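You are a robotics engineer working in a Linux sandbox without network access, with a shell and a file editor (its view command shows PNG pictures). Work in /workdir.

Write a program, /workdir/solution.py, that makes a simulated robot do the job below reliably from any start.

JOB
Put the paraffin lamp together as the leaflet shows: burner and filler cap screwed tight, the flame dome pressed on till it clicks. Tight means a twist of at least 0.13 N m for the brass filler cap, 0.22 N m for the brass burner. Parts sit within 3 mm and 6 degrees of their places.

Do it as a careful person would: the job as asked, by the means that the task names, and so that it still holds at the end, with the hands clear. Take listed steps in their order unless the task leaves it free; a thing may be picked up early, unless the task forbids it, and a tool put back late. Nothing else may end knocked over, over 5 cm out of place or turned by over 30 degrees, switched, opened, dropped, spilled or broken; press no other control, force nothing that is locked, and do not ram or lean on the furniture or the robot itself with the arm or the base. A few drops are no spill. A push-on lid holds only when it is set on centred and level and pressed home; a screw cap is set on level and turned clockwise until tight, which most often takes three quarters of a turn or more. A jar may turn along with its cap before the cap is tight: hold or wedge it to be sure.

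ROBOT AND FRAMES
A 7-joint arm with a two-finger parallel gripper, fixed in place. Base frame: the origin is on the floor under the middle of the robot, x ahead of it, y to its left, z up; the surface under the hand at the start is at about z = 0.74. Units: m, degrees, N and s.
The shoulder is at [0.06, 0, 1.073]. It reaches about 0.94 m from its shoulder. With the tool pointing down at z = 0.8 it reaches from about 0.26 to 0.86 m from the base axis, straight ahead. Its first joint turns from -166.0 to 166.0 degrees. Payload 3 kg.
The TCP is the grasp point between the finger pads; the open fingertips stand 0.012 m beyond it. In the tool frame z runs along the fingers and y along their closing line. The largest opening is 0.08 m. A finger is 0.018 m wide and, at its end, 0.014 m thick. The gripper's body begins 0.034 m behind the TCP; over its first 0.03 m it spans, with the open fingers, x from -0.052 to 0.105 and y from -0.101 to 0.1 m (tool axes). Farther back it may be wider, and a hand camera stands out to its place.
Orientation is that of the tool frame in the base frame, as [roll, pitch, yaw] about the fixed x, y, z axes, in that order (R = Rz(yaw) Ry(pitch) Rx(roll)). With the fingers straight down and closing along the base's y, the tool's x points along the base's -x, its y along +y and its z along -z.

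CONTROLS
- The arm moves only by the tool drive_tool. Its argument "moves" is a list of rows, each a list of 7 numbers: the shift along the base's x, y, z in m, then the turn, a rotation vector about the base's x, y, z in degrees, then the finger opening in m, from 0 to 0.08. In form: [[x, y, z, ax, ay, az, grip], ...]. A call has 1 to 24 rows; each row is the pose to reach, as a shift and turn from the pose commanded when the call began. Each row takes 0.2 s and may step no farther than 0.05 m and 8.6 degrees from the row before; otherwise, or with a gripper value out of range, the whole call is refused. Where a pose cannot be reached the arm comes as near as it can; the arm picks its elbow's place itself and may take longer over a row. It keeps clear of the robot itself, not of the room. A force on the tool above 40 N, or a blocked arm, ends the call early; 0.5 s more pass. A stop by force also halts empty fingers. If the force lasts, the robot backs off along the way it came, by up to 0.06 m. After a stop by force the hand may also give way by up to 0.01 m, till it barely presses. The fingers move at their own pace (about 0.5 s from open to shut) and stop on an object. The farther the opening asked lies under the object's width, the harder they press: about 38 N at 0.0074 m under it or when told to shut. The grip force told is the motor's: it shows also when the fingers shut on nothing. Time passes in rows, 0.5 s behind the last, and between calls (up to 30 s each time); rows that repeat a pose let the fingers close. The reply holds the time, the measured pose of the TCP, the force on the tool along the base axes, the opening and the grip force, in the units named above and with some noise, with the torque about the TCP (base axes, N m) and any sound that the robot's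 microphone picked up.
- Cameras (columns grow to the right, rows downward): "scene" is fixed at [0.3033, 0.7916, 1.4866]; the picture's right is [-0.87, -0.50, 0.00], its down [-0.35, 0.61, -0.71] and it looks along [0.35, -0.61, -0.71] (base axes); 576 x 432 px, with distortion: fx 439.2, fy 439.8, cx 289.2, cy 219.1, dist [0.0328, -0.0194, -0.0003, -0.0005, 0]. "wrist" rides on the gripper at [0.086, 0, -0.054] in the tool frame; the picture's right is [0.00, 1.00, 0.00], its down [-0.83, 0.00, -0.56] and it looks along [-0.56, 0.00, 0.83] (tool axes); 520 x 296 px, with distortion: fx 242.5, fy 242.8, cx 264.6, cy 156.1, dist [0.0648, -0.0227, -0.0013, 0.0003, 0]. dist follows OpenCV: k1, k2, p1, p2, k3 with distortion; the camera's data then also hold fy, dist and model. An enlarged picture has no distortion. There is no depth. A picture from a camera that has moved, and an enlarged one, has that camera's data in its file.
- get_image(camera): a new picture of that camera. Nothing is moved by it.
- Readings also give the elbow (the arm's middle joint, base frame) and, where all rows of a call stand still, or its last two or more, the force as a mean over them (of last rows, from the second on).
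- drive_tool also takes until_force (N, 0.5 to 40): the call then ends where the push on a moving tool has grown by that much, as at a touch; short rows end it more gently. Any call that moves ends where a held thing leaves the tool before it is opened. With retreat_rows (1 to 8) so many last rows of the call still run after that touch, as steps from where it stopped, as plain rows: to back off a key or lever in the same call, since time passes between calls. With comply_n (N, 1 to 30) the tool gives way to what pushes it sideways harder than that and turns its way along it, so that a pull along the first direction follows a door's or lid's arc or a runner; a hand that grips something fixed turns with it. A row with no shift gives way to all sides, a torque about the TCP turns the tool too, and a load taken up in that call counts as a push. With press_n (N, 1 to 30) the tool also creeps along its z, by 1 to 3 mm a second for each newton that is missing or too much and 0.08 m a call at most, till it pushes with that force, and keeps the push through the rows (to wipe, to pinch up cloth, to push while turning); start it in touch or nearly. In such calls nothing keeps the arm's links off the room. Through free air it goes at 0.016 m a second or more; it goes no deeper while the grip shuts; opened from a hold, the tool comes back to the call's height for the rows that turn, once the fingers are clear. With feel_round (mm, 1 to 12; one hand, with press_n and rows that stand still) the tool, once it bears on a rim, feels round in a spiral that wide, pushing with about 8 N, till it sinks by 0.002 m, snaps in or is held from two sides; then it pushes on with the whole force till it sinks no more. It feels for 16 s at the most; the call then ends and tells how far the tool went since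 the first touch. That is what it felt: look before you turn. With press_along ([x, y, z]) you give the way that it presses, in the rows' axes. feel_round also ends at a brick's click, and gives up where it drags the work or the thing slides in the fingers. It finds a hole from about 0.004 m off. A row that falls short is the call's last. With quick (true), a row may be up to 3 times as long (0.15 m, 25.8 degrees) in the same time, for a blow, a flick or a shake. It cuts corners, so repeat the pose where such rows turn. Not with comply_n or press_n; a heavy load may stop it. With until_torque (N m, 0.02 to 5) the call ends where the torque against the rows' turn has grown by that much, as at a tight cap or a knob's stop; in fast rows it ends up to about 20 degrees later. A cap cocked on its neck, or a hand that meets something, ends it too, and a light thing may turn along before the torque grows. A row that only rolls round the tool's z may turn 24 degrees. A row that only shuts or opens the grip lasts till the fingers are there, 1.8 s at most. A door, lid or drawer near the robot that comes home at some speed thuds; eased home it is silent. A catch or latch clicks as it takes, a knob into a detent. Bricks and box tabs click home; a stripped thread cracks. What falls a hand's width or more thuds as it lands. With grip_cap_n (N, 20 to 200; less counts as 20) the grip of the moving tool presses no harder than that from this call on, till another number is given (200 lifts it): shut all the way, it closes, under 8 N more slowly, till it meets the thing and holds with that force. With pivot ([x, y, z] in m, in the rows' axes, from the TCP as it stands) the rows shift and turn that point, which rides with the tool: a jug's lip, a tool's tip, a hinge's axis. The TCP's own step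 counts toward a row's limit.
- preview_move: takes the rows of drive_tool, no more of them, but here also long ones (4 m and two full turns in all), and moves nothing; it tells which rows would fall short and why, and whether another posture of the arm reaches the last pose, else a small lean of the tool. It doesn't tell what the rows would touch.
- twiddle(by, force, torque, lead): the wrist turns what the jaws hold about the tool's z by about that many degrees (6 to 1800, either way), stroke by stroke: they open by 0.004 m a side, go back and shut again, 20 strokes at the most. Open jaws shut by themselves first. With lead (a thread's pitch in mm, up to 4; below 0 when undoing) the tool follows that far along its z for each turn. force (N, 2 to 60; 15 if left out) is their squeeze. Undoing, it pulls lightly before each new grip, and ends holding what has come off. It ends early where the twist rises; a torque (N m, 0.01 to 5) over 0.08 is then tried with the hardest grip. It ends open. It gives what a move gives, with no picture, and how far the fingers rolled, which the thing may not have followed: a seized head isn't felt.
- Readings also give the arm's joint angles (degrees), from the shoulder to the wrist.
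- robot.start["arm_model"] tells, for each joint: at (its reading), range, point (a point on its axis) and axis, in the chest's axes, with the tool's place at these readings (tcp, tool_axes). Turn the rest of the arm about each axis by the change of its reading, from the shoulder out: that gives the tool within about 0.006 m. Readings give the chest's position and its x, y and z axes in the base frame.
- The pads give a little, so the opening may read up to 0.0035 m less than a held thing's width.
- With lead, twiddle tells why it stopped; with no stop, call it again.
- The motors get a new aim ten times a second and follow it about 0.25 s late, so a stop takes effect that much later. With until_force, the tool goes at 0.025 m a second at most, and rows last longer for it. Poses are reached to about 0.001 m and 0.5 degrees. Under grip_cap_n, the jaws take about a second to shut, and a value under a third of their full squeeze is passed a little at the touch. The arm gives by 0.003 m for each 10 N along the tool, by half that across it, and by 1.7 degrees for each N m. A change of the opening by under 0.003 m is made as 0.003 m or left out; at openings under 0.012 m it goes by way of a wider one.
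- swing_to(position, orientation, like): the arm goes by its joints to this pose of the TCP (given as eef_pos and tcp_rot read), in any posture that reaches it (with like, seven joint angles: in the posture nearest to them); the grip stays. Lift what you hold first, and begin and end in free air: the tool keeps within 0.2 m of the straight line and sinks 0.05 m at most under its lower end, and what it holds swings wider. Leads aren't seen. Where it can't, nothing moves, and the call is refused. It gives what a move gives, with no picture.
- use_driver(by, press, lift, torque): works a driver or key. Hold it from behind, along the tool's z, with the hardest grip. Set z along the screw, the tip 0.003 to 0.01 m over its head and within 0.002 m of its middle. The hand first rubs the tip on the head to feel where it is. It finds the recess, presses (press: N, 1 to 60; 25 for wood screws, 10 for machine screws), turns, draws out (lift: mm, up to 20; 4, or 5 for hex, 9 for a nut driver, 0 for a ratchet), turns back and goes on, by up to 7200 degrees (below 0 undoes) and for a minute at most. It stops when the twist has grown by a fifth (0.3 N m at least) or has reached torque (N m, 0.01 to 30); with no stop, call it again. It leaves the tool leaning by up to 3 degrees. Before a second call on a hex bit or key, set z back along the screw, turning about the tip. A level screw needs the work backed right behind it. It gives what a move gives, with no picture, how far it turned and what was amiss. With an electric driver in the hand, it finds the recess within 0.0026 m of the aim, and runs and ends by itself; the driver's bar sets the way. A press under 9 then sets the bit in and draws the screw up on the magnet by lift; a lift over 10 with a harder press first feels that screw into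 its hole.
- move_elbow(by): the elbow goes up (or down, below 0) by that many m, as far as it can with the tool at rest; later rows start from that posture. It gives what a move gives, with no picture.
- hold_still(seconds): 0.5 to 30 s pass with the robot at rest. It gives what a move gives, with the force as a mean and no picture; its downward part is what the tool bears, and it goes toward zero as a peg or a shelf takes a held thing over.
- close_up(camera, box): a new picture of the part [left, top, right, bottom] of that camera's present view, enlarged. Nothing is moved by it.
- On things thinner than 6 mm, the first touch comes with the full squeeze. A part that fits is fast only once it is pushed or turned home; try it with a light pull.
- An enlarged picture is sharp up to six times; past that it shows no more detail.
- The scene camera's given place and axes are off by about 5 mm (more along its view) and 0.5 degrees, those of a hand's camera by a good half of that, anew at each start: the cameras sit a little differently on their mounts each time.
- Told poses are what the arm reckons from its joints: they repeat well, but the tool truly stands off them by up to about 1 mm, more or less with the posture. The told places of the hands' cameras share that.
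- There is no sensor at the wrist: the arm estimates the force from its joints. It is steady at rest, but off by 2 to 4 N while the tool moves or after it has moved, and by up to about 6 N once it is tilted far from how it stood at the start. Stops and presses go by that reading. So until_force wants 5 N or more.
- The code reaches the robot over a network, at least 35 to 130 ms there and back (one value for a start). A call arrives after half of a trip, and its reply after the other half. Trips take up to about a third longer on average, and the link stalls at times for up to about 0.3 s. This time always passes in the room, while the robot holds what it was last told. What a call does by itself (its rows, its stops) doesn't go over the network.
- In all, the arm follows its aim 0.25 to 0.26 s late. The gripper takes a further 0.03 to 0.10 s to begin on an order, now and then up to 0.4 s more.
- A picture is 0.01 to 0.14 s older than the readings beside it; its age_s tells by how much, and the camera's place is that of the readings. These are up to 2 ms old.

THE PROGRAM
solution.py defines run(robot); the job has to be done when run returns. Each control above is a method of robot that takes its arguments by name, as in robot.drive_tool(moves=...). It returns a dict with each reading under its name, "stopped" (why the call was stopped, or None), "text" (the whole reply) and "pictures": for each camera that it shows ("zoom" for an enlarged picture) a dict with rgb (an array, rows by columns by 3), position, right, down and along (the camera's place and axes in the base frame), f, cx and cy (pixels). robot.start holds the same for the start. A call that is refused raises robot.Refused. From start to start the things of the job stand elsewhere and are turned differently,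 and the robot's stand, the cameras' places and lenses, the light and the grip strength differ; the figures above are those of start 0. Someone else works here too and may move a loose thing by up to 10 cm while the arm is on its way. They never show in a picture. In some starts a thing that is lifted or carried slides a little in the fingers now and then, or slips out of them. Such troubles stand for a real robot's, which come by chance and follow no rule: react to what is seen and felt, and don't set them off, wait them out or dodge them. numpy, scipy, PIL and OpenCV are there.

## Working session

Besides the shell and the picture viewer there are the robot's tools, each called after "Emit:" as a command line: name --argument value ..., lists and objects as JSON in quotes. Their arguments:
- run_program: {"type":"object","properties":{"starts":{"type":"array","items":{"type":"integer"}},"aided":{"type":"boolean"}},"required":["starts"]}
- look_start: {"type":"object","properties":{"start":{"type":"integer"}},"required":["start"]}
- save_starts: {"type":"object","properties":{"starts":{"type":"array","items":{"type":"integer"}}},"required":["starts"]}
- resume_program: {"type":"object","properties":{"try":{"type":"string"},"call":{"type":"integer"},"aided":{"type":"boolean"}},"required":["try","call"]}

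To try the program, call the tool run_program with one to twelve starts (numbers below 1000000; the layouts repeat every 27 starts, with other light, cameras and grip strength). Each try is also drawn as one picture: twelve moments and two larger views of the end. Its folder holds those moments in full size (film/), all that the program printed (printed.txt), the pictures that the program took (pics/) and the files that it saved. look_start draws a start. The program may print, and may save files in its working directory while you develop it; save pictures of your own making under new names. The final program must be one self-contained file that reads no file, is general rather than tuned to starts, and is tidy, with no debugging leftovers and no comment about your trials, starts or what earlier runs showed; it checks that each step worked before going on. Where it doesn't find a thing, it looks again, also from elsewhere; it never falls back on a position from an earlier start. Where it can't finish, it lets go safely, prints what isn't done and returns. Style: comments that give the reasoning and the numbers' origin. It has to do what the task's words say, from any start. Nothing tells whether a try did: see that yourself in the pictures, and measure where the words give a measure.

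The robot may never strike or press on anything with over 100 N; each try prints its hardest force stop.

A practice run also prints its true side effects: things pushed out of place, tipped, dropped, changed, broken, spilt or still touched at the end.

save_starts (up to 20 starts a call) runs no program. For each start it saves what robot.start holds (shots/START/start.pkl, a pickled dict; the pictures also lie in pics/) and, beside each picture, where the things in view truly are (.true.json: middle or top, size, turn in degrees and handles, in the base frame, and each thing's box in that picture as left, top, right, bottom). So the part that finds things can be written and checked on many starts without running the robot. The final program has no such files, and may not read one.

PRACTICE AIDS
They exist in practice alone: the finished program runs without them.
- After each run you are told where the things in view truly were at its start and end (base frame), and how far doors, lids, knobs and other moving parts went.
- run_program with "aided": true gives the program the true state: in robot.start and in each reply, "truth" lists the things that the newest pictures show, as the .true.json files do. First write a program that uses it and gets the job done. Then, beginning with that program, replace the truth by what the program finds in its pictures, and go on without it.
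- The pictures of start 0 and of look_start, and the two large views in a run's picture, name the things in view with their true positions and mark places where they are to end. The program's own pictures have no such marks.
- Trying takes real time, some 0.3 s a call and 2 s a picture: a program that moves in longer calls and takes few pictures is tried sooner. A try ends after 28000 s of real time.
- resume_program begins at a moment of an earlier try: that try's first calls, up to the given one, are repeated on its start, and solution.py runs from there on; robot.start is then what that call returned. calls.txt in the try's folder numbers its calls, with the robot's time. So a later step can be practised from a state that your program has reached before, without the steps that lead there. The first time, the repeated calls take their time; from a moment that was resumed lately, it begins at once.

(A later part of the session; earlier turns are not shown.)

```bash
cd /workdir; ls; ls runs | tail -8; wc -l src/*.py dev/hooks.py; cat src/a_shapes.py
```

```text
dev
pics
runs
shots
solution.py
src
start0
022_start0
023_start1
023_start2
023_start3
023_start4
024_start1
024_start12
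024_start7
  328 src/a_shapes.py
  222 src/b_arm.py
  298 src/c_vision.py
  155 src/d_find.py
  114 src/e_plan.py
  480 src/f_job.py
  117 dev/hooks.py
 1714 total
"""Puts the paraffin lamp together in the leaflet's order.

All parts are solids of revolution. They are found and measured by laying their outlines over the
edges in the pictures. Each one is measured on the table, again in the fingers and again on the
lamp, because the fits leave only about 0.7 mm of play and things may be moved or may slide.

Units are m, degrees and N, unless a number is marked as mm.
"""
import itertools

import cv2
import numpy as np
from scipy.spatial.transform import Rotation

MM = 0.001
TABLE = 0.74
UP = np.array([0.0, 0.0, 1.0])


class Trouble(Exception):
    """A step did not work; the text says what was seen or felt."""


def turn(vector):
    """The matrix (or matrices) of a rotation vector in degrees."""
    return Rotation.from_rotvec(np.array(vector, float), degrees=True).as_matrix()


def unit(v):
    return v / np.maximum(np.linalg.norm(v, axis=-1, keepdims=True), 1e-12)


def swing(a, b):
    """The shortest rotation vector, in degrees, that takes the unit vector a to b."""
    axis = np.cross(a, b)
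    size = np.linalg.norm(axis)
    if size < 1e-9:
        axis = np.cross(a, np.eye(3)[np.argmin(np.abs(a))])
    return unit(axis) * np.degrees(np.arctan2(size, a @ b))


def grid(*axes):
    """Every combination of the values given for each column."""
    return np.stack(np.meshgrid(*axes, indexing="ij"), -1).reshape(-1, len(axes)).astype(float)


def span(half, step):
    """Values from -half to half, with 0 among them."""
    count = int(round(half / step))
    return np.arange(-count, count + 1) * step


class Pose:
    """A frame. A part's frame has its origin in the middle of its foot and z up its axis."""

    def __init__(self, p, R=np.eye(3)):
        self.p, self.R = np.array(p, float), R

    def __mul__(self, other):
        return Pose(self.out(other.p), self.R @ other.R)

    def out(self, points):
        return points @ self.R.T + self.p

    def into(self, points):
        return (points - self.p) @ self.R

    def inverse(self):
        return Pose(-self.p @ self.R, self.R.T)

    def moved(self, change, about):
        """Shifted by change[:3] and turned by change[3:], in the axes of the frame `about`."""
        return about * Pose(change[:3], turn(change[3:])) * about.inverse() * self

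    @property
    def axis(self):
        return self.R[:, 2]

    @property
    def tilt(self):
        return np.degrees(np.arccos(np.clip(self.R[2, 2], -1, 1)))


# ---------------------------------------------------------------------------------------------
# The parts

SOFT = False  # marks a corner of a profile that shows no edge of its own


class Shape:
    """A solid of revolution, from the (radius, height) corners of its cross-section in mm."""

    def __init__(self, *loops, glass=False):
        self.glass = glass
        corners = [np.array([c[:2] for c in loop]) * MM for loop in loops]
        self.start = np.vstack(corners)
        self.end = np.vstack([np.roll(c, -1, 0) for c in corners])
        self.circles = [np.array(c) * MM for loop in loops for c in loop if len(c) == 2 and c[0]]
        self.radius, self.height = self.start.max(0)
        self.middle = UP * self.height / 2
        self.reach = np.hypot(self.radius, self.height / 2)
        self.skin = np.vstack([self.ring(r, z, 24)[0] for r, z in self.start])
        self.faces = np.vstack([self.ring(r, z, 16)[0] for r, z in (self.start + self.end) / 2])
        self.dense = np.vstack([self.ring(r, z, 24)[0] for a, b in zip(self.start, self.end)
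                                for r, z in np.linspace(a, b, int(np.hypot(*(b - a)) / MM * 2) + 2)])

    @staticmethod
    def ring(r, z, count):
        angle = np.arange(count) * 2 * np.pi / count
        c, s = np.cos(angle), np.sin(angle)
        return np.c_[r * c, r * s, np.full(count, z)], np.c_[-s, c, 0 * c]

    def outline(self, eye):
        """Points and tangents of the edges and side contours that show from eye (own frame)."""
        pieces = [self.ring(r, z, int(32 + r / MM)) for r, z in self.circles]
        bearing, distance = np.arctan2(eye[1], eye[0]), np.hypot(eye[0], eye[1]) + 1e-9
        spacing = max(1.5 * MM, self.reach / 25)
        for (r0, z0), (r1, z1) in zip(self.start, self.end):
            if z1 <= z0:
                continue
            # A line of sight grazes a cone where it lies in the cone's tangent plane.
            graze = (r0 + (r1 - r0) / (z1 - z0) * (eye[2] - z0)) / distance
            count = int(np.hypot(r1 - r0, z1 - z0) / spacing)
            if abs(graze) > 0.95 or not count:
                continue
            for angle in bearing + np.array([-1, 1]) * np.arccos(graze):
                out = np.array([np.cos(angle), np.sin(angle), 0])
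                a, b = out * r0 + UP * z0, out * r1 + UP * z1
                share = (np.arange(count)[:, None] + 0.5) / count
                pieces.append((a + share * (b - a), np.tile(unit(b - a), (count, 1))))
        points, tangents = (np.vstack(piece) for piece in zip(*pieces))
        shown = ~self.hides(points + np.c_[unit(points[:, :2]), 0 * points[:, 2]] * 2e-5, eye)
        return points[shown], tangents[shown]

    def hides(self, points, eye):
        """Whether this solid lies between each point and the eye (own frame)."""
        if self.glass:
            return np.zeros(len(points), bool)
        way = unit(eye - points)
        (x, y, z), (dx, dy, dz) = (points + way * 0.3 * MM).T[..., None], way.T[..., None]
        (r0, z0), (r1, z1) = self.start.T, self.end.T
        flat = z0 == z1
        rise = np.where(flat, 1, z1 - z0)
        slope = (r1 - r0) / rise
        r = r0 + slope * (z - z0)
        a = dx * dx + dy * dy - (slope * dz) ** 2
        b = x * dx + y * dy - r * slope * dz
        c = x * x + y * y - r * r
        with np.errstate(all="ignore"):
            t = (z0 - z) / dz
            across = np.hypot(x + t * dx, y + t * dy)
            hit = flat & (t > 0) & ((across - r0) * (across - r1) <= 0)
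            for sign in (-1, 1):
                t = (sign * np.sqrt(b * b - a * c) - b) / a
                share = (z + t * dz - z0) / rise
                hit |= ~flat & (t > 0) & (share >= 0) & (share <= 1)
        return hit.any(1)

    def gaps(self, pose):
        """A function for the distance of points from the thing, taken as solid down to the table."""
        middle = pose.out(self.middle)

        def cells(points):  # a chart in mm: height over the table, distance from the middle
            aside = np.hypot(points[..., 0] - middle[0], points[..., 1] - middle[1])
            return (np.clip((points[..., 2] - TABLE) / MM + 0.5, 0, 499).astype(int),
                    np.clip(aside / MM + 0.5, 0, 299).astype(int))

        tops = np.full(300, -1)
        np.maximum.at(tops, *cells(pose.out(self.dense))[::-1])
        free = (np.arange(500)[:, None] > tops).astype(np.uint8)
        chart = cv2.distanceTransform(free, cv2.DIST_L2, 5) * MM
        return lambda points: chart[cells(points)]


class Slab:
    """A rectangle that is seen by its rim and is solid so many mm under and over its face."""

    def __init__(self, length, width, under, over):
        self.box = np.array([(-length / 2, -width / 2, -under), (length / 2, width / 2, over)]) * MM
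        self.skin = np.array([(1, 1, 0), (-1, 1, 0), (-1, -1, 0), (1, -1, 0)]) * self.box[1]
        self.faces = grid(span(0.8, 0.1), span(0.8, 0.1), [1]) * self.box[1] + UP * 0.1 * MM
        self.middle, self.reach = np.zeros(3), np.linalg.norm(self.box[1])

    def outline(self, eye):
        sides = np.roll(self.skin, -1, 0) - self.skin
        points = self.skin + np.linspace(0.01, 0.99, 40)[:, None, None] * sides
        return points.transpose(1, 0, 2).reshape(-1, 3), np.repeat(unit(sides), 40, 0)

    def hides(self, points, eye):
        return np.zeros(len(points), bool)

    def gaps(self, pose):
        def gap(points):
            points = pose.into(points)
            return np.linalg.norm(points - np.clip(points, *self.box), axis=-1)
        return gap


def washer(inner, outer, height):
    return [(inner, 0), (outer, 0), (outer, height), (inner, height)]


class Part:
    """A thing on the table and what is known of its place.

    tint: its colour against the grey table, as logarithms: red to green, blue to green, lightness.
    seat: height of its foot over the tank's foot on the finished lamp.
    entry: that height where it first meets what it is put over or into.
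    proud: how far over its seat it comes to rest before it is screwed or pressed home.
    width, low: what the fingers span, and how far over its foot their tips stay.
    side: how far from its axis it is gripped. squeeze: how far under its width the fingers aim.
    The lengths are given in mm.
    """

    def __init__(self, name, shape, tint, seat=0, entry=0, proud=0, width=0, low=0, side=0,
                 squeeze=6):
        self.name, self.shape, self.tint = name, shape, np.array(tint)
        self.seat, self.entry, self.proud, self.width, self.low, self.side, self.squeeze = (
            np.array([seat, entry, proud, width, low, side, squeeze]) * MM)
        self.pose = None
        self.on_lamp = False
        self.fell = False  # it may lie any way up
        self.missed = []   # places where a close look did not show it
        self.tried = []    # yaws at which it has been gripped
        self.turned = False  # its thread has taken hold
        self.fast = False    # it was felt to be tight or heard to click

    @property
    def middle(self):
        return self.pose.out(self.shape.middle)

    @property
    def skin(self):
        return self.pose.out(self.shape.skin)

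    @property
    def marks(self):
        """A few points around its upper end."""
        skin = self.skin
        return skin[np.argsort(-skin[:, 2], kind="stable")[:48:4]]


BRASS, WOOD, GREY = (0.35, -0.95, -0.8), (0.18, -0.37, 0.05), (0, 0, 0)


class Kit:
    """The things on the table. Their profiles were measured in enlarged pictures, to 0.2 mm."""

    def __init__(self):
        self.tank = Part("tank", Shape([
            (0, 0), (65.5, 0), (65.5, 4, SOFT), (30, 25, SOFT), (68.6, 46, SOFT), (70.9, 60, SOFT),
            (70, 76, SOFT), (67.9, 80), (0, 80)]), (-0.5, -0.1, -0.5))
        self.neck = Part("burner neck", Shape([
            (6.7, 0, SOFT), (12.97, 0), (12.97, 12.7), (11.8, 14), (7.9, 14), (6.7, 12.75)]),
            BRASS, seat=80)
        self.filler = Part("filler neck", Shape([
            (0, 0), (7.95, 0), (7.95, 12.8), (6.75, 14, SOFT), (5.75, 14), (0, 14)]), BRASS, seat=80)
        self.red = Part("red washer", Shape(washer(8.5, 13.5, 4)), (0.92, -0.1, -0.4),
                        seat=80, entry=94, width=27, low=0.4, squeeze=1)
        self.cap = Part("filler cap", Shape([
            (8.5, 0), (12.5, 0), (12.5, 15.2, SOFT), (11.85, 16), (0, 16), (0, 13), (8.5, 13, SOFT)]),
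            (0.25, -0.82, -0.5), seat=84, entry=94, proud=4.5, width=25, low=3)
        self.wick = Part("wick tube", Shape([
            (0, 0), (4.5, 0, SOFT), (5.7, 1.7), (5.7, 28, SOFT), (5.95, 28.2), (5.95, 40.1, SOFT),
            (10.9, 40.1), (10.9, 43), (5.95, 43), (5.95, 69.9), (4.55, 71.2), (4.45, 74.7), (0, 74.7)]),
            (0.1, -0.25, -0.3), seat=54, entry=94, width=11.9, low=46)
        self.cork = Part("cork washer", Shape(washer(13.6, 21, 4)), WOOD,
                         seat=80, entry=129, width=42, low=0.4, squeeze=3)
        self.burner = Part("burner", Shape([
            (13.5, 0), (21, 0), (21, 20), (14, 20, SOFT), (14, 32.7), (12.8, 34), (6.7, 34),
            (6.7, 16, SOFT), (13.5, 16, SOFT)]), BRASS, seat=84, entry=129, proud=6, width=28, low=22.5)
        self.ring = Part("shade ring", Shape(
            [(58, 0), (68.9, 0), (68.9, 14), (65.6, 14), (65.6, 3.7, SOFT), (58, 3.7)],
            washer(14.6, 27, 3.7)), (0.08, -0.09, -1.45),
            seat=104, entry=129, width=3.3, low=4.7, side=67.25)
        self.holder = Part("chimney holder", Shape([
            (14.7, 0), (28, 0), (28, 16), (25.3, 16), (23.7, 14.4), (23.7, 4, SOFT), (14.7, 4)]),
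            BRASS, seat=108, entry=129, width=56, low=1.8)
        self.dome = Part("flame dome", Shape([
            (14, 0), (16.05, 0), (16.05, 15.9), (11, 22), (6.7, 22), (6.7, 14, SOFT),
            (14, 14, SOFT)]), GREY, seat=118, entry=129, proud=1.6, width=32, low=7.5)
        self.chimney = Part("glass chimney", Shape([
            (20, 0, SOFT), (22.8, 0), (22.2, 15, SOFT), (27.2, 38, SOFT), (25.2, 55, SOFT),
            (19.9, 80, SOFT), (18.95, 140), (16.5, 140)], glass=True), (-0.05, 0, 0.15),
            seat=112, entry=134, width=38.2, low=113, squeeze=3)
        self.shade = Part("shade", Shape([
            (62, 0, SOFT), (64.9, 0), (63.9, 20, SOFT), (58.5, 38, SOFT), (50.7, 58, SOFT),
            (34, 73, SOFT), (28.5, 77.6), (28.5, 98), (25.3, 98), (25.3, 78)]), (-0.05, 0, 0.45),
            seat=108, entry=252, width=57, low=79.5)
        # These three only have to be kept clear of.
        self.block = Part("wick block", Shape([
            (6.5, 0, SOFT), (26, 0), (26, 46), (7.55, 46), (6.5, 45, SOFT)]), WOOD)
        self.board = Part("washer board", Slab(110, 56, 4, 9), WOOD)
        self.leaflet = Part("leaflet", Slab(297, 420, 150, 0), (0, 0, 0.4))

        self.order = [self.red, self.cap, self.wick, self.cork, self.burner, self.ring,
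                      self.holder, self.dome, self.chimney, self.shade]
        self.base = {self.red: self.filler, self.cap: self.filler, self.wick: self.neck,
                     self.cork: self.neck, self.burner: self.neck, self.ring: self.burner,
                     self.holder: self.burner, self.dome: self.burner, self.chimney: self.holder,
                     self.shade: self.ring}
        # Large before small: what has been found cannot be taken for something else.
        self.all = [self.tank, self.neck, self.filler, self.leaflet, self.shade, self.ring,
                    self.chimney, self.block, self.holder, self.cork, self.board, self.burner,
                    self.dome, self.wick, self.cap, self.red]
        self.tank.on_lamp = self.neck.on_lamp = self.filler.on_lamp = True

    def placed(self, but=None):
        """The things whose place is known."""
        return [part for part in self.all if part.pose is not None and part is not but]

    def seat_of(self, part):
        base = self.base[part]
        return base.pose.p + UP * (part.seat - base.seat)

    def off_seat(self, part, pose):
        """How far that pose lies beside and over the part's seat; 1 m if it has none yet."""
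        if part not in self.base or not self.base[part].on_lamp or self.base[part].pose is None:
            return 1.0, 1.0
        miss = pose.p - self.seat_of(part)
        return np.hypot(miss[0], miss[1]), miss[2]

    def sits(self, part, pose):
        """Whether that pose is on the part's seat, well within the 3 mm and 6 degrees allowed."""
        beside, over = self.off_seat(part, pose)
        loose = 2 if part.turned or part.fast else 1  # it is held truer than the pictures show
        return (beside < 2.5 * MM * loose and pose.tilt < 3.5 * loose
                and -2 * MM * loose < over < part.proud + 1.5 * MM * loose)
```

```bash
cd /workdir; cat src/b_arm.py
```

```text
# ---------------------------------------------------------------------------------------------
# The arm
#
# A stance is the tool's pose as [x, y, z, yaw, lean about x, lean about y]. The lean is taken in
# the yawed frame, so a held part stays upright while the yaw changes, and the yaw is not wrapped,
# so it tells how far the wrist is wound up.

DOWN = np.diag([-1.0, 1.0, -1.0])  # the tool's axes with the fingers down and no yaw
TIP = 0.012                        # the fingertips stand this far beyond the TCP
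PAD = 0.009                        # half the side of the square pads
PAD_MIDDLE = np.array([0, 0, TIP - PAD])
OPEN = 0.08


def attitude(stance):
    stance = np.asarray(stance)
    lean = np.concatenate([stance[..., 4:6], 0 * stance[..., :1]], -1)
    return turn(stance[..., 3:4] * UP) @ turn(lean) @ DOWN


def tool_pose(stance):
    return Pose(stance[:3], attitude(stance))


def raised(stance, by):
    return stance + np.array([0, 0, by, 0, 0, 0])


def hand_boxes(opening):
    """The hand as boxes (low corner, high corner) in the tool frame; the first four are fingers.

    The sizes are from the robot's data and from side pictures of the hand.
    """
    y = opening / 2 / MM
    fingers = [[(-9, y, -6), (9, y + 14, 12)], [(-10.5, y + 8, -34), (10.5, y + 26, -6)]]
    fingers += [[(a[0], -b[1], a[2]), (b[0], -a[1], b[2])] for a, b in fingers]
    rest = [[(-19, -102, -60), (19, 102, -34)], [(-30, -104, -125), (30, 104, -60)],  # body
            [(-53, -14, -80), (-26, 14, -38)],                                       # side box
            [(20, -10, -92), (75, 10, -64)], [(72, -22, -80), (108, 22, -42)]]       # camera
    return np.array(fingers + rest) * MM


def box_skin(boxes, spacing=9 * MM):
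    """Points on the faces of the boxes."""
    points = []
    for low, high in boxes:
        inside = grid(*[np.linspace(a, b, int((b - a) / spacing) + 2) for a, b in zip(low, high)])
        points.append(inside[(np.isclose(inside, low) | np.isclose(inside, high)).any(1)])
    return np.vstack(points)


class Linkage:
    """The arm's joints, to tell beforehand what it reaches and where its links will be."""

    def __init__(self, start):
        model, chest = start["arm_model"], np.array(start["chest position"])
        self.at = np.array(model["at"])
        self.range = np.array(model["range"])
        self.points = np.array(model["point"]) + chest
        self.axes = unit(np.array(model["axis"]))
        self.tool = Pose(np.array(model["tcp"]) + chest,
                         Rotation.from_matrix(np.array(model["tool_axes"]).T).as_matrix())
        self.shoulder = self.points[0]

    def polar(self, p):
        """Bearing and level distance of points from the shoulder."""
        x, y = p[..., 0] - self.shoulder[0], p[..., 1] - self.shoulder[1]
        return np.degrees(np.arctan2(y, x)), np.hypot(x, y)

    def place(self, bearing, radius, z):
        angle = np.radians(bearing)
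        return np.stack(np.broadcast_arrays(self.shoulder[0] + radius * np.cos(angle),
                                            self.shoulder[1] + radius * np.sin(angle), z), -1)

    def spare(self, angles):
        """How far the joint that is nearest to its end can still turn."""
        return np.minimum(angles - self.range[:, 0], self.range[:, 1] - angles).min(1)

    def forward(self, angles):
        R, shift = np.tile(np.eye(3), (len(angles), 1, 1)), np.zeros((len(angles), 3))
        points, axes = [], []
        for point, axis, change in zip(self.points, self.axes, (angles - self.at).T):
            points.append(R @ point + shift)
            axes.append(R @ axis)
            R = R @ turn(change[:, None] * axis)
            shift = points[-1] - R @ point
        return np.stack(points, 1), np.stack(axes, 1), R @ self.tool.p + shift, R @ self.tool.R

    def solve(self, stances):
        """Joint angles with the elbow up, the joints' places, and whether each stance is met."""
        goal = attitude(stances)
        bearing = self.polar(stances)[0]
        angles = np.tile([0.0, 25, 0, 105, 0, 50, 0], (len(stances), 1))
        angles[:, 0], angles[:, 6] = bearing, bearing - stances[:, 3]
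        ease = np.array([1, 1, 0.2, 1, 1, 1, 1])  # the third joint swings the elbow aside
        for _ in range(30):
            points, axes, p, R = self.forward(angles)
            # A turn is weighed as the shift that it makes at 0.3 m.
            twist = Rotation.from_matrix(goal @ R.transpose(0, 2, 1)).as_rotvec()
            miss = np.c_[stances[:, :3] - p, 0.3 * twist]
            J = np.concatenate([np.cross(axes, p[:, None] - points), 0.3 * axes], 2) * ease[:, None]
            step = J @ np.linalg.solve(J.transpose(0, 2, 1) @ J + 1e-4 * np.eye(6), miss[..., None])
            step = np.degrees(step[..., 0]) * ease
            angles += step / np.maximum(1, np.abs(step).max(1, keepdims=True) / 20)
            angles[:, 3] = np.maximum(angles[:, 3], 33)  # the arm is straight at 27 degrees
        return angles, points, (np.linalg.norm(miss, axis=1) < 0.5 * MM) & (self.spare(angles) > 8)


class Arm:
    """Moves the tool and keeps the newest readings.

    Rows count from the commanded pose, `aim`. The measured pose only hunts around it by about
    0.4 mm, so the aim is kept by adding up the moves and is merely trimmed by the readings.
    """

    def __init__(self, robot):
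        self.robot = robot
        self.linkage = Linkage(robot.start)
        self.grip = OPEN
        self.held = None     # the part in the fingers
        self.in_hand = None  # its pose in the tool frame
        self.heard = []
        self.take_over(robot.start)

    def note(self, reply):
        self.reply = reply
        self.opening, self.joints = reply["opening"], np.array(reply["joint angles"])
        R = Rotation.from_euler("xyz", reply["tcp_rot"], degrees=True).as_matrix()
        self.tool = Pose(reply["eef_pos"], R)
        lean = swing((R @ DOWN)[2], UP)
        level = R @ DOWN @ turn(-lean)
        yaw = np.degrees(np.arctan2(level[1, 0], level[0, 0]))
        wound = self.linkage.polar(self.tool.p)[0] - self.joints[6]
        yaw += 360 * round((wound - yaw) / 360)
        self.stance = np.r_[self.tool.p, yaw, lean[:2]]
        self.heard += [line for line in reply["text"].splitlines() if line.startswith("heard")]
        if self.held:
            self.held.pose = self.tool * self.in_hand
        return reply

    def take_over(self, reply):
        """Starts the aim anew after a move that the robot steered by itself."""
        self.note(reply)
        self.aim, self.trims = self.stance, 1
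        return reply

    def trim(self):
        """Averages the readings into the aim. Only in free air: a touch bends the arm."""
        miss = self.stance - self.aim
        miss[3] = (miss[3] + 180) % 360 - 180
        far = np.linalg.norm(miss[:3]) > 2 * MM or np.abs(miss[3:]).max() > 1.5
        self.trims = 1 if far else min(self.trims + 1, 10)
        self.aim = self.stance - miss * (1 - 1 / self.trims)

    def send(self, stances, **options):
        """One call of drive_tool through the given stances."""
        stances, start = np.array(stances), self.aim
        turns = Rotation.from_matrix(attitude(stances) @ attitude(start).T).as_rotvec(degrees=True)
        rows = np.c_[stances[:, :3] - start[:3], turns, np.full(len(stances), self.grip)]
        reply = self.robot.drive_tool(moves=rows.tolist(), **options)
        if self.held and "left the tool" in str(reply["stopped"]):
            self.held.fell, self.held = True, None
        if reply["stopped"]:
            return self.take_over(reply)
        self.aim = stances[-1]
        return self.note(reply)

    def press(self, force, stances):
        """Goes through the stances while pushing down with that force."""
        if not self.send(stances, press_n=force, press_along=[0, 0, -1])["stopped"]:
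            # The robot has crept down by itself, and the arm is bent by 0.3 mm for each newton.
            self.aim = np.r_[self.aim[:2], self.stance[2] - 0.3 * MM * force, self.aim[3:]]

    def twist(self):
        """The torque against a clockwise turn; a single reading is off by 0.08 N m."""
        readings = [self.robot.hold_still(seconds=0.5)["moment"][2] for _ in range(6)]
        dbg('twist', *readings)
        return np.mean(readings)

    def feel_round(self, force):
        """Lets the robot search for the hole under the held part, in a spiral of 3 mm."""
        self.take_over(self.send([self.aim] * 4, press_n=force, press_along=[0, 0, -1], feel_round=3))

    def rolls(self, yaw, step=20):
        """Stances that only roll the upright tool to that yaw."""
        count = int(abs(yaw - self.aim[3]) / step) + 1
        return np.linspace(self.aim, np.r_[self.aim[:3], yaw, self.aim[4:]], count + 1)[1:]

    def follow(self, path, pace=0.04, **options):
        """Goes along the path, easing in and out; pace is the longest row. Tells if it got there."""
        path = np.vstack([self.aim, path])
        steps = np.diff(path, axis=0)
        rows = np.maximum(np.linalg.norm(steps[:, :3], axis=1) / pace,
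                          (abs(steps[:, 3]) + np.linalg.norm(steps[:, 4:], axis=1)) / 7.5)
        marks = np.r_[0, np.cumsum(rows + 1e-9)]
        count = int(marks[-1]) + 3
        speed = np.minimum(np.minimum(np.arange(count), np.arange(count)[::-1]) + 1, 3)
        reached = np.cumsum(speed) / speed.sum() * marks[-1]
        stances = np.stack([np.interp(reached, marks, column) for column in path.T], 1)
        for piece in np.array_split(stances, -(-count // 21)):  # under half a turn to a call
            if self.send(piece, **options)["stopped"]:
                return False
        return True

    def go(self, stance, pace=0.04, **options):
        return self.follow([stance], pace, **options)

    def feel(self, stance, pace=1.2 * MM, force=6):
        """Goes on slowly and stops at a touch; under 5 N the force estimate itself would stop it."""
        return self.go(stance, pace, until_force=force)

    def fingers(self, opening):
        self.grip = float(np.clip(opening, 0, OPEN))
        self.send([self.aim] * 2)

    def lift_elbow(self):
        """The elbow wanders aside as the tool turns; the plans count on it being up."""
        planned = self.linkage.solve(self.stance[None])[1][0, 3]
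        if np.linalg.norm(planned - self.reply["elbow"]) > 0.08:
            self.take_over(self.robot.move_elbow(by=0.3))
```

```bash
cd /workdir; cat src/f_job.py | head -420
```

```text
# ---------------------------------------------------------------------------------------------
# The job

LEVEL = np.zeros(3)  # no yaw and no lean
TIGHT = 0.25         # N m; the task asks for 0.13 and 0.22


class Job:
    def __init__(self, robot):
        self.robot = robot
        self.kit = Kit()
        self.arm = Arm(robot)
        self.eyes = Eyes(robot, self.arm)
        self.finder = Finder(self.kit, self.arm.linkage)
        self.planner = Planner(self.arm, self.kit)
        self.seen = None  # the held part's pose in the tool frame, as a free fit gives it
        # The work lies around the point at which the scene camera looks.
        scene = Eyes.told(self.eyes.lenses["scene"])
        self.bearing = self.arm.linkage.polar(
            scene.p + scene.axis * (TABLE - scene.p[2]) / scene.axis[2])[0]

    # Looking

    def travel(self, goal):
        if not self.arm.follow(self.planner.route(goal)):
            raise Trouble(f"the arm was stopped on its way ({self.arm.reply['stopped']})")
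        self.arm.trim()
        self.arm.lift_elbow()

    def rise(self, bearing, radius=0.45):
        """Goes to where the hand is clear of everything and its camera overlooks the table."""
        self.travel(np.r_[self.arm.linkage.place(bearing, radius, TABLE + 0.42), bearing, 0, 12])

    def survey(self):
        """Finds all things from above, or checks that they are still where they were."""
        kit, finder = self.kit, self.finder
        missing = [part for part in kit.all if part is kit.tank or not part.on_lamp]
        views = []
        for again, (radius, offsets) in enumerate(((0.45, (-30, 0, 30)), (0.58, (-42, -14, 14, 42)),
                                                   (0.36, (-60, -20, 20, 60)))):
            nearer_end = self.arm.linkage.polar(self.arm.tool.p)[0] > self.bearing
            for offset in sorted(offsets, reverse=nearer_end):
                self.rise(self.bearing + offset, radius)
                views.append(self.eyes.panorama())
            within = 2.0 if again else 0.2  # things are moved by 0.1 m at most, but they may roll
            for part in list(missing):
                if part is kit.tank:
                    found = finder.find_lamp(views, within)
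                elif part is kit.leaflet:
                    found = kit.tank.pose and finder.find(part, [self.eyes.take("scene")], within)
                else:
                    found = finder.find(part, views, within, part.fell or again == 2 and part in kit.order)
                if found or part in (kit.block, kit.board):
                    missing.remove(part)
            if not missing:
                break
            views = views[-len(offsets):] if again else []
        for part in missing:
            if part is not kit.leaflet and part.pose is None:
                raise Trouble(f"the {part.name} was not found")
        return views

    def viewpoint(self, part, target, distance, bearing=0, tilt=0, slant=(0, 0)):
        """Brings the wrist camera to look at the target, as near as can be to the way asked.

        bearing is the hand's yaw from the arm's, tilt its lean, slant the target's angle off the
        middle of the picture.
        """
        wanted = self.arm.linkage.polar(target)[0] + bearing
        yaw, lean, extra = grid(self.planner.yaws(target, 20), [-30, -20, -10, 0, 10, 20],
                                [0, 0.02, 0.05, 0.1, 0.16]).T
        stances = np.c_[np.zeros((len(yaw), 3)), yaw, 0 * yaw, lean]
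        sight = self.eyes.mount.out(turn([*slant, 0])[:, 2] * (distance + extra[:, None]))
        stances[:, :3] = target - np.einsum("nij,nj->ni", attitude(stances), sight)
        hidden = self.planner.hidden(stances, self.eyes.mount.p, part.marks, part)
        cost = abs(yaw - wanted) / 40 + abs(lean + tilt) / 15 + extra / 0.04 + 4 * hidden
        stance = self.planner.choose(stances, cost, OPEN, least=0.012)
        if stance is None:
            raise Trouble(f"the camera cannot be brought to look at the {part.name}")
        self.travel(stance)

    def calibrate(self):
        """Looks at the tank's two necks from all sides to find how the wrist camera sits."""
        tank, necks = self.kit.tank, [self.kit.neck, self.kit.filler]
        views = []
        for bearing, tilt, distance, slant in (
                (0, -20, 0.25, (0, 0)), (-90, 0, 0.15, (0, 20)), (-90, 0, 0.125, (-16, 0)),
                (0, 20, 0.15, (0, 0)), (90, 0, 0.15, (0, 20)), (90, 0, 0.125, (-16, 0)),
                (180, 0, 0.15, (0, 0))):
            self.viewpoint(necks[0], necks[0].middle, distance, bearing, tilt, slant)
            views.append(self.eyes.zoom(tank.pose.out(Shape.ring(0.07, 0.08, 12)[0]), 0.012))
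            views += [self.eyes.zoom(neck.skin, 0.016) for neck in necks]
        share = self.eyes.calibrate([tank, *necks], views)
        dbg('calibrated %.2f' % share, mm(self.eyes.mount.p - self.eyes.told_mount.p), Rotation.from_matrix((self.eyes.told_mount.inverse() * self.eyes.mount).R).as_rotvec(degrees=True) * 10, mm(tank.pose.p), mm(necks[0].pose.p), mm(necks[1].pose.p), tru(tank))
        if share < 0.7:
            self.eyes.mount = self.eyes.told_mount
            raise Trouble("the pictures of the tank do not agree")

    def locate(self, part):
        """Takes a close look at the part from two sides."""
        views = []
        middle = 20 + 60 * (len(part.missed) % 3)  # other sides after a look that failed
        nearer = 1 if self.arm.aim[3] > self.arm.linkage.polar(part.middle)[0] + middle else -1
        for side in (nearer, -nearer):
            self.viewpoint(part, part.middle, 0.17 + part.shape.reach, middle + 45 * side)
            views.append(self.eyes.zoom(part.skin, 0.025))
        if not self.finder.study(part, views):
            part.missed.append(part.middle)
            part.fell = part.fell or len(part.missed) > 1
            raise Trouble(f"the {part.name} is not where it was")

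    def measure(self, part, within, steady=False):
        """Measures the place of a part whose height and tilt are known; gives the picture.

        One slanting picture mixes up height and distance. If the part should have been steady,
        a small change along the line of sight is put down mostly to its height, which the two
        close views give half as well as its place.
        """
        view = self.eyes.zoom(part.skin, within + 3 * MM)
        level, others = [within, within, 0, 0, 0, 0], self.kit.placed(but=part)
        if len(view.outline(part.shape, part.pose, others)[0]) < 40:  # a neighbour hides it
            dbg('hidden', part.name)
            return view
        pose, share = fit(part.shape, part.pose, Pose(part.middle), [view], level, level, others)
        change, sight = pose.p - part.pose.p, part.middle - view.camera.p
        if steady and np.linalg.norm(change) < 1.5 * MM:
            weighed = sight * [1, 1, 0.25]
            pose.p -= sight * (weighed @ change) / (weighed @ sight)
        dbg('measure', part.name, mm(pose.p), 'moved', mm(change), 'share %.2f' % share, tru(part))
        if share < 0.45:
            raise Trouble(f"the {part.name} is not where it was")
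        part.pose = pose
        return view

    # Holding

    def grasps(self, part):
        """Stances that put the pads on the part's gripping band, and their costs."""
        pose, yaws = part.pose, self.planner.yaws(part.pose.p)
        leans = [0, 4, -4, 8, -8, 13, -13, 19, 25, 32, 40]
        if pose.tilt > 45:
            leans += [-19, -24]
        elif part is self.kit.shade:  # the chimney will pass through it, beside the hand
            leans = [60]
        if 4 < pose.tilt < 172:  # the closing line has to be level and square to its axis
            square = np.degrees(np.arctan2(pose.axis[1], pose.axis[0])) + span(360, 180)
            yaws = square[(square > yaws[0] - 25) & (square < yaws[-1] + 25)]
        yaw, lean, side = grid(yaws, leans, sorted({-part.side, part.side})).T
        stances = np.c_[np.zeros((len(yaw), 3)), yaw, 0 * yaw, lean]
        R = attitude(stances)
        extent = lambda way: PAD * np.abs(way @ R[..., ::2]).sum(1)  # of a pad, from its middle
        pads = pose.p + pose.axis * (part.low + extent(pose.axis))[:, None] + R[..., 1] * side[:, None]
        pads[:, 2] = np.maximum(pads[:, 2], part.skin[:, 2].min() + 0.4 * MM + extent(UP))
        stances[:, :3] = pads - R @ PAD_MIDDLE
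        if pose.tilt > 45:  # the hand can lean farther to the side that lifts its camera
            axis = DOWN @ (pose.axis @ R).T
            return stances, np.abs(np.degrees(np.arctan2(-axis[0], axis[2])) - 20) / 10
        return stances, np.abs(lean) / (4 if part.shape.height < 0.01 else 12)

    def pick(self, part):
        """Grips the part, lifts it and finds how it sits in the fingers."""
        arm, upright = self.arm, part.pose.tilt < 4
        if upright:
            part.pose = Pose(part.pose.p)
        width = part.width if upright or part.side else 2 * part.shape.radius
        opening = min(width + 0.014, OPEN)
        stances, cost = self.grasps(part)
        cost += 8 * self.planner.hidden(stances, self.eyes.mount.p, part.marks, part)
        for yaw in part.tried:  # what went wrong then may have had to do with the way it was taken
            cost += 0.5 * (abs(stances[:, 3] - yaw) < 25)
        clear = np.ptp(part.skin[:, 2]) - part.low * upright + 0.008
        stance = self.planner.choose(stances, cost, opening, clear + 0.032, but=part)
        if stance is None:
            raise Trouble(f"the hand has no room to grip the {part.name}")
        dbg('grasp', part.name, mm(stance))
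        part.tried.append(stance[3])
        offset = stance - np.r_[part.pose.p, LEVEL]
        self.travel(raised(stance, clear + 0.032))
        self.measure(part, 4 * MM, steady=True)
        stance = offset + np.r_[part.pose.p, LEVEL]
        arm.grip = opening
        arm.go(raised(stance, clear), 0.015)
        arm.trim()
        if not arm.feel(raised(stance, 4 * MM), 5 * MM, 8):
            raise Trouble(f"the fingers met something over the {part.name}")
        if part.low < MM and upright:
            # A washer is too thin to trust the pictures for its height: the tips feel for it.
            touched = not arm.feel(raised(stance, -3 * MM), 0.7 * MM, 5)
            dbg('touch', touched, mm(arm.stance - stance))
            if not touched or arm.stance[2] > stance[2] + 2 * MM:
                raise Trouble(f"the fingers did not come down beside the {part.name}")
            arm.go(np.r_[stance[:2], arm.stance[2] + 0.3 * MM, stance[3:]])
        elif not arm.feel(stance):
            arm.go(raised(arm.aim, 0.5 * MM))
        self.measure(part, MM, steady=True)
        arm.fingers(part.width - part.squeeze)
        dbg('gripped', arm.opening * 1000, arm.reply['gripper_force'], mm(arm.stance - stance))
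        if upright:  # the pads shift it as they close, the wide ring by several millimetres
            view = self.measure(part, 8 * MM)
        else:  # the pads may have turned it
            view = self.eyes.zoom(part.skin, 5 * MM)
            part.pose = self.finder.judge(part, part.pose, [view], 3 * MM, (12, 12, 0))[1]
        arm.held, arm.in_hand = part, view.tool.inverse() * part.pose
        self.seen = self.fit_held(view, arm.in_hand)[0]
        dbg('in hand', mm(arm.in_hand.p), 'seen', mm(self.seen.p - arm.in_hand.p), swing(arm.in_hand.axis, self.seen.axis))
        if not arm.go(raised(arm.aim, 0.03), 0.012):
            raise Trouble(f"the {part.name} could not be lifted ({arm.reply['stopped']})")
        arm.trim()
        arm.heard.clear()
        part.turned = part.fast = False
        self.check_held()

    def fit_held(self, view, guess, shift=0.0, twist=0.0, free=1.0):
        """Flat pads let a part slide along them and turn about the closing line, but little else."""
        pose, share = fit(self.arm.held.shape, view.tool * guess, view.tool * Pose(PAD_MIDDLE), [view],
                          free * np.array([2 * MM, 0.5 * MM, 2 * MM, 1, 3, 0]),
                          [shift, 0, shift, 0, twist, 0])
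        return view.tool.inverse() * pose, share

    def check_held(self):
        """Looks at the part in the fingers and takes note if it has slid; tells if it has."""
        arm, part = self.arm, self.arm.held
        view = self.eyes.zoom(part.skin, 8 * MM)
        unmoved = self.fit_held(view, self.seen, free=0)[1]
        seen, share = max((self.fit_held(view, self.seen, shift, twist) for shift, twist in
                           ((0, 0), (3 * MM, 5), (10 * MM, 20))), key=lambda result: result[1])
        change = seen * self.seen.inverse()
        dbg('held', part.name, mm(seen.p - self.seen.p), swing(self.seen.axis, seen.axis), 'share %.2f was %.2f' % (share, unmoved), 'o %.1f' % (arm.opening * 1000), mm(part.middle[:2]), '%.1f' % (part.pose.p[2] * 1000), tru(part))
        if share < 0.45:
            raise Trouble(f"the {part.name} is no longer seen in the fingers")
        # Other fits are often nearly as good, so only a clearly better one counts.
        if share < unmoved + 0.15:
            return False
        dbg('SLID')
        self.seen, arm.in_hand = seen, change * arm.in_hand
        part.pose = arm.tool * arm.in_hand
        return True

    def upright(self, foot, yaws):
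        """Stances that hold the part upright with its foot at that point."""
        stances = np.zeros((len(yaws), 6))
        stances[:, 3], stances[:, 4:] = yaws, swing(DOWN @ self.arm.in_hand.axis, UP)[:2]
        stances[:, :3] = foot - attitude(stances) @ self.arm.in_hand.p
        return stances

    def let_go(self, lift):
        arm = self.arm
        arm.held = arm.in_hand = None
        arm.fingers(arm.opening + 7 * MM)
        arm.go(raised(arm.aim, lift), 0.015)
        arm.trim()
        arm.fingers(OPEN)

    def set_down(self):
        """Stands the held part on the table, as nearly upright as the hand can lean."""
        arm, part = self.arm, self.arm.held
        spot = self.planner.free_spot(part.middle)
        level = self.upright(spot, [0])[0, 4:]
        leans = np.vstack([grid([0], span(75, 5)), level])
        stances = np.array([np.r_[spot, yaw, lean] for yaw in self.planner.yaws(spot, 30) for lean in leans])
        R = attitude(stances)
        stances[:, :2] -= (R @ arm.in_hand.out(part.shape.middle))[:, :2]
        depth = -(R[:, 2] @ arm.in_hand.out(part.shape.skin).T).min(1)
        body = -(R[:, 2] @ box_skin(hand_boxes(OPEN)[4:]).T).min(1)
        fall = np.maximum(0, body + 3 * MM - depth)
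        stances[:, 2] += depth + fall
        tilt = np.degrees(np.arccos(np.clip(R[:, 2] @ arm.in_hand.axis, -1, 1)))
        stance = self.planner.choose(stances, tilt / 10 + fall / 0.008, arm.opening + 7 * MM, 0.04)
        if stance is None:
            raise Trouble(f"there is no room to set the {part.name} down")
        dbg('set down', part.name, mm(stance))
        self.travel(raised(stance, 0.04))
        arm.feel(raised(stance, 6 * MM), 4 * MM, 8) and arm.feel(raised(stance, -MM))
        part.fell = part.fell or part.pose.tilt > 4
        self.let_go(0.06)

    def free_hand(self):
        """After a trouble: sets down what is still held and lifts the open hand clear."""
        arm, part = self.arm, self.arm.held
        if part:
            try:
                self.check_held()
            except Trouble:
                part.fell = True
                if arm.opening < arm.grip + 2 * MM:  # nothing keeps the fingers apart
                    return self.let_go(0.06)
            lamp = max(other.skin[:, 2].max() for other in self.kit.placed() if other.on_lamp)
            if np.linalg.norm((part.middle - self.kit.tank.middle)[:2]) < 0.08:
                arm.go(raised(arm.aim, max(0, lamp + 0.02 - part.skin[:, 2].min())), 0.006)
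            return self.set_down()
        self.let_go(0.06 if arm.stance[2] < TABLE + 0.3 else 0)

    # Fitting

    def place(self, part):
        """Lowers the held part onto its seat and lets go."""
        arm, kit = self.arm, self.kit
        base, depth = kit.base[part], part.entry - part.seat
        # The wick tube would meet the palm before the cork washer is down; it falls the last bit.
        end = 4 * MM if part is kit.cork else part.proud - MM
        stances = self.upright(kit.seat_of(part) + UP * end, self.planner.yaws(base.pose.p))
        mid_wrist = np.abs(stances[:, 3] - arm.linkage.polar(base.pose.p)[0] - 45)
        stance = self.planner.choose(stances, mid_wrist / 300, arm.opening + 7 * MM, depth + 0.025)
        if stance is None:
            raise Trouble(f"the hand has no room to put the {part.name} on")
        over = lambda height: self.upright(kit.seat_of(part) + UP * height, stance[3:4])[0]
        self.travel(over(depth + 0.025))
        self.check_held()
        self.measure(base, 4 * MM)
        # Each fit is looked at once more just before it is entered.
        for height in (depth + 4 * MM, 16 * MM)[:1 + (depth > 0.035)]:
            for _ in range(3):
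                if not arm.feel(over(height), 5 * MM, 8):
                    raise Trouble(f"the {part.name} met something on its way down")
                arm.trim()
                if not self.check_held():
                    break
        dbg('over', mm(arm.stance - arm.aim), tru(part), tru(base))
        short = lambda: arm.stance[2] - over(part.proud)[2] > 2 * MM
        if not arm.feel(over(end), 1.5 * MM) and short():
            dbg('short', mm(arm.stance - over(0)), arm.reply['force'], tru(part))
            arm.feel_round(8)
            if short():
                raise Trouble(f"the {part.name} did not go down")
        dbg('down', mm(arm.stance - over(0)), arm.reply['force'], tru(part))
        part.pose = Pose(kit.seat_of(part) + UP * part.proud)
        self.let_go(max(part.entry - part.seat, part.shape.height) - part.low + 0.02)

    def hover(self, part, opening):
        """Brings the fingers over a part on its neck; gives the stance at its top once it is home."""
        over = self.kit.seat_of(part) + UP * (part.shape.height + TIP + 0.02)
        yaws = self.planner.yaws(over)
        stances = np.c_[np.tile(over, (len(yaws), 1)), yaws, np.zeros((len(yaws), 2))]
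        # If it is askew, one finger is to meet its high side.
        stance = self.planner.choose(stances, 10 * abs(attitude(stances)[..., 0] @ part.pose.axis), opening)
        if stance is None:
            raise Trouble(f"the hand has no room to press the {part.name}")
        self.arm.fingers(opening)
        self.travel(stance)
        return raised(stance, -0.02)

    def push_down(self, part):
        """A washer that hangs on its neck goes down under the fingertips, one on each side."""
        home = self.hover(part, 2 * part.shape.start[:, 0].min() + 2.5 * MM)
        self.arm.feel(raised(home, MM), 1.5 * MM, 10)
        dbg('pushed', mm(self.arm.stance - home), self.arm.reply['force'], tru(part))
        part.pose = Pose(self.kit.seat_of(part))
        self.let_go(0.055)

    def screw(self, part):
        """Runs the part down its thread, which takes three turns, and tightens it."""
        arm, kit = self.arm, self.kit
        seat, opening = kit.seat_of(part), part.width + 8 * MM
        # On its first time it rests on the start of the thread; else the pictures tell to 1 mm.
        left = np.clip(part.pose.p[2] - seat[2] + MM, 0, part.proud) if part.turned else part.proud
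        part.pose = Pose(part.pose.p)
        high, low = self.planner.sweep(seat + UP * (part.low + TIP), opening + 6 * MM, part)
        dbg('sweep', high, low)
        above = lambda: np.r_[part.pose.p + UP * (part.shape.height + TIP), high, 0, 0]
        self.travel(raised(above(), 0.03))
        self.measure(part, 2 * MM, steady=True)
        arm.grip = opening
        arm.go(raised(above(), 6 * MM), 0.01)
        if not arm.feel(raised(above(), part.low - part.shape.height), 3 * MM, 8):
            raise Trouble(f"the fingers met something beside the {part.name}")
        # A light grip slips at the end of the thread before it can drag the tank along.
        angle = left / part.proud * 1080 + 60
        count = int(angle / (high - low)) + 1
        part.turned = True
        for done in np.arange(count) / count:
            part.pose = Pose(np.r_[part.pose.p[:2], seat[2] + left * (1 - done)])
            self.stroke(part, low + angle / count, low)
        checkpoint(self, 'down ' + part.name)
        # The hardest grip slips at about 0.35 N m, well over the twists that the task asks for.
        part.pose = Pose(np.r_[part.pose.p[:2], seat[2] + 0.5 * MM])
        part.fast = any(self.stroke(part, min(high, low + 50), low, firm=True) > TIGHT
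                        for _ in range(4))
        self.let_go(0.055)

    def stroke(self, part, start, end, firm=False):
        """Grips the part at one yaw, turns it clockwise to the other and opens.

        A firm stroke presses the tank down, lest it turn along, and gives the twist it ends with.
        """
        arm = self.arm
        squeeze, force = (0.01, 14) if firm else (4 * MM, 5)
        around = lambda yaw: np.r_[part.pose.p + UP * (part.low + TIP), yaw, 0, 0]
        arm.go(around(arm.aim[3]), 0.01)
        arm.send(arm.rolls(start))
        arm.fingers(part.width - squeeze)
        arm.press(force, [arm.aim] * 3 + list(arm.rolls(end)))
        dbg('stroke %.0f' % (start - end), mm(arm.stance - around(end)), arm.reply['force'], arm.reply['gripper_force'], tru(part), tru(self.kit.tank))
        twist = arm.twist() if firm else 0
        arm.send([raised(arm.aim, max(0, arm.stance[2] - arm.aim[2]))])
        arm.fingers(part.width + 8 * MM)
        twist -= arm.twist() if firm else 0
        dbg('twisted %.2f' % twist, tru(part), tru(self.kit.tank))
        return twist

    def click(self, part):
        """Presses the dome home with the shut fingers. A push fit takes 25 N at the most."""
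        arm = self.arm
        clicked = lambda: any("snap" in sound or "click" in sound for sound in arm.heard)
        home = self.hover(part, 0)
        for force in (28, 35):
            if not clicked():
                arm.go(raised(home, 5 * MM), 0.01)
                # The arm gives by 0.3 mm for each newton, so the rows lead on well under the top.
                arm.send([raised(home, z) for z in np.linspace(4, -14, 19) * MM], until_force=force)
                dbg('pressed', mm(arm.stance - home), arm.reply['force'])
        self.let_go(0.04)
        if not clicked():
            self.locate(part)
        part.fast = clicked() or self.kit.off_seat(part, part.pose)[1] < 0.8 * MM

    def fit_part(self, part):
        """One round for a part: looks where it is and does what comes next. Tells if it is done."""
        kit = self.kit
        self.locate(part)
```

```bash
cd /workdir; cat src/f_job.py | tail -n +421
```

```text
        beside, over = kit.off_seat(part, part.pose)
        hangs = part in (kit.red, kit.cork) and beside < 4 * MM and over < 0.016
        if hangs and not kit.sits(part, part.pose):
            self.push_down(part)
            self.locate(part)
        if not kit.sits(part, part.pose):
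            upright = part.pose.tilt < 4
            self.pick(part)
            self.place(part) if upright else self.set_down()
            return False
        if part.proud and not (part.fast and over < 2 * MM):
            self.click(part) if part is kit.dome else self.screw(part)
            return False
        part.pose, part.on_lamp = Pose(np.r_[part.pose.p[:2], kit.seat_of(part)[2]]), True
        return True

    def persist(self, step, *args):
        """Repeats a step until it is done; after a trouble, frees the hand and looks anew."""
        lost = False
        for _ in range(12):
            try:
                if lost:
                    self.free_hand()
                    self.survey()
                    lost = False
                if step(*args) is not False:
                    return
            except (Trouble, self.robot.Refused) as trouble:
                print(f"Looking again: {trouble}.")
                lost = True
        raise Trouble("it went wrong too often")

    def assemble(self):
        kit = self.kit
        if not restore(self):
            views = self.survey()
            self.persist(self.calibrate)
            for view in views:  # the same pictures tell more now that the camera's place is known
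                view.camera = view.tool * self.eyes.mount
            for part in kit.order + [kit.block, kit.board]:
                self.finder.find(part, views, 0.2)
        for part in kit.order:
            if part.on_lamp: continue  # dev
            checkpoint(self, part.name)
            self.persist(self.fit_part, part)


def run(robot):
    job = Job(robot)
    try:
        job.assemble()
        print("The lamp is put together.")
    except (Trouble, robot.Refused) as trouble:
        left = ", ".join(part.name for part in job.kit.order if not part.on_lamp)
        print(f"Stopped: {trouble}. Not done: {left}.")
    try:
        job.free_hand()
        job.rise(job.bearing)
    except (Trouble, robot.Refused) as trouble:
        print(f"The hand could not be parked: {trouble}.")
```

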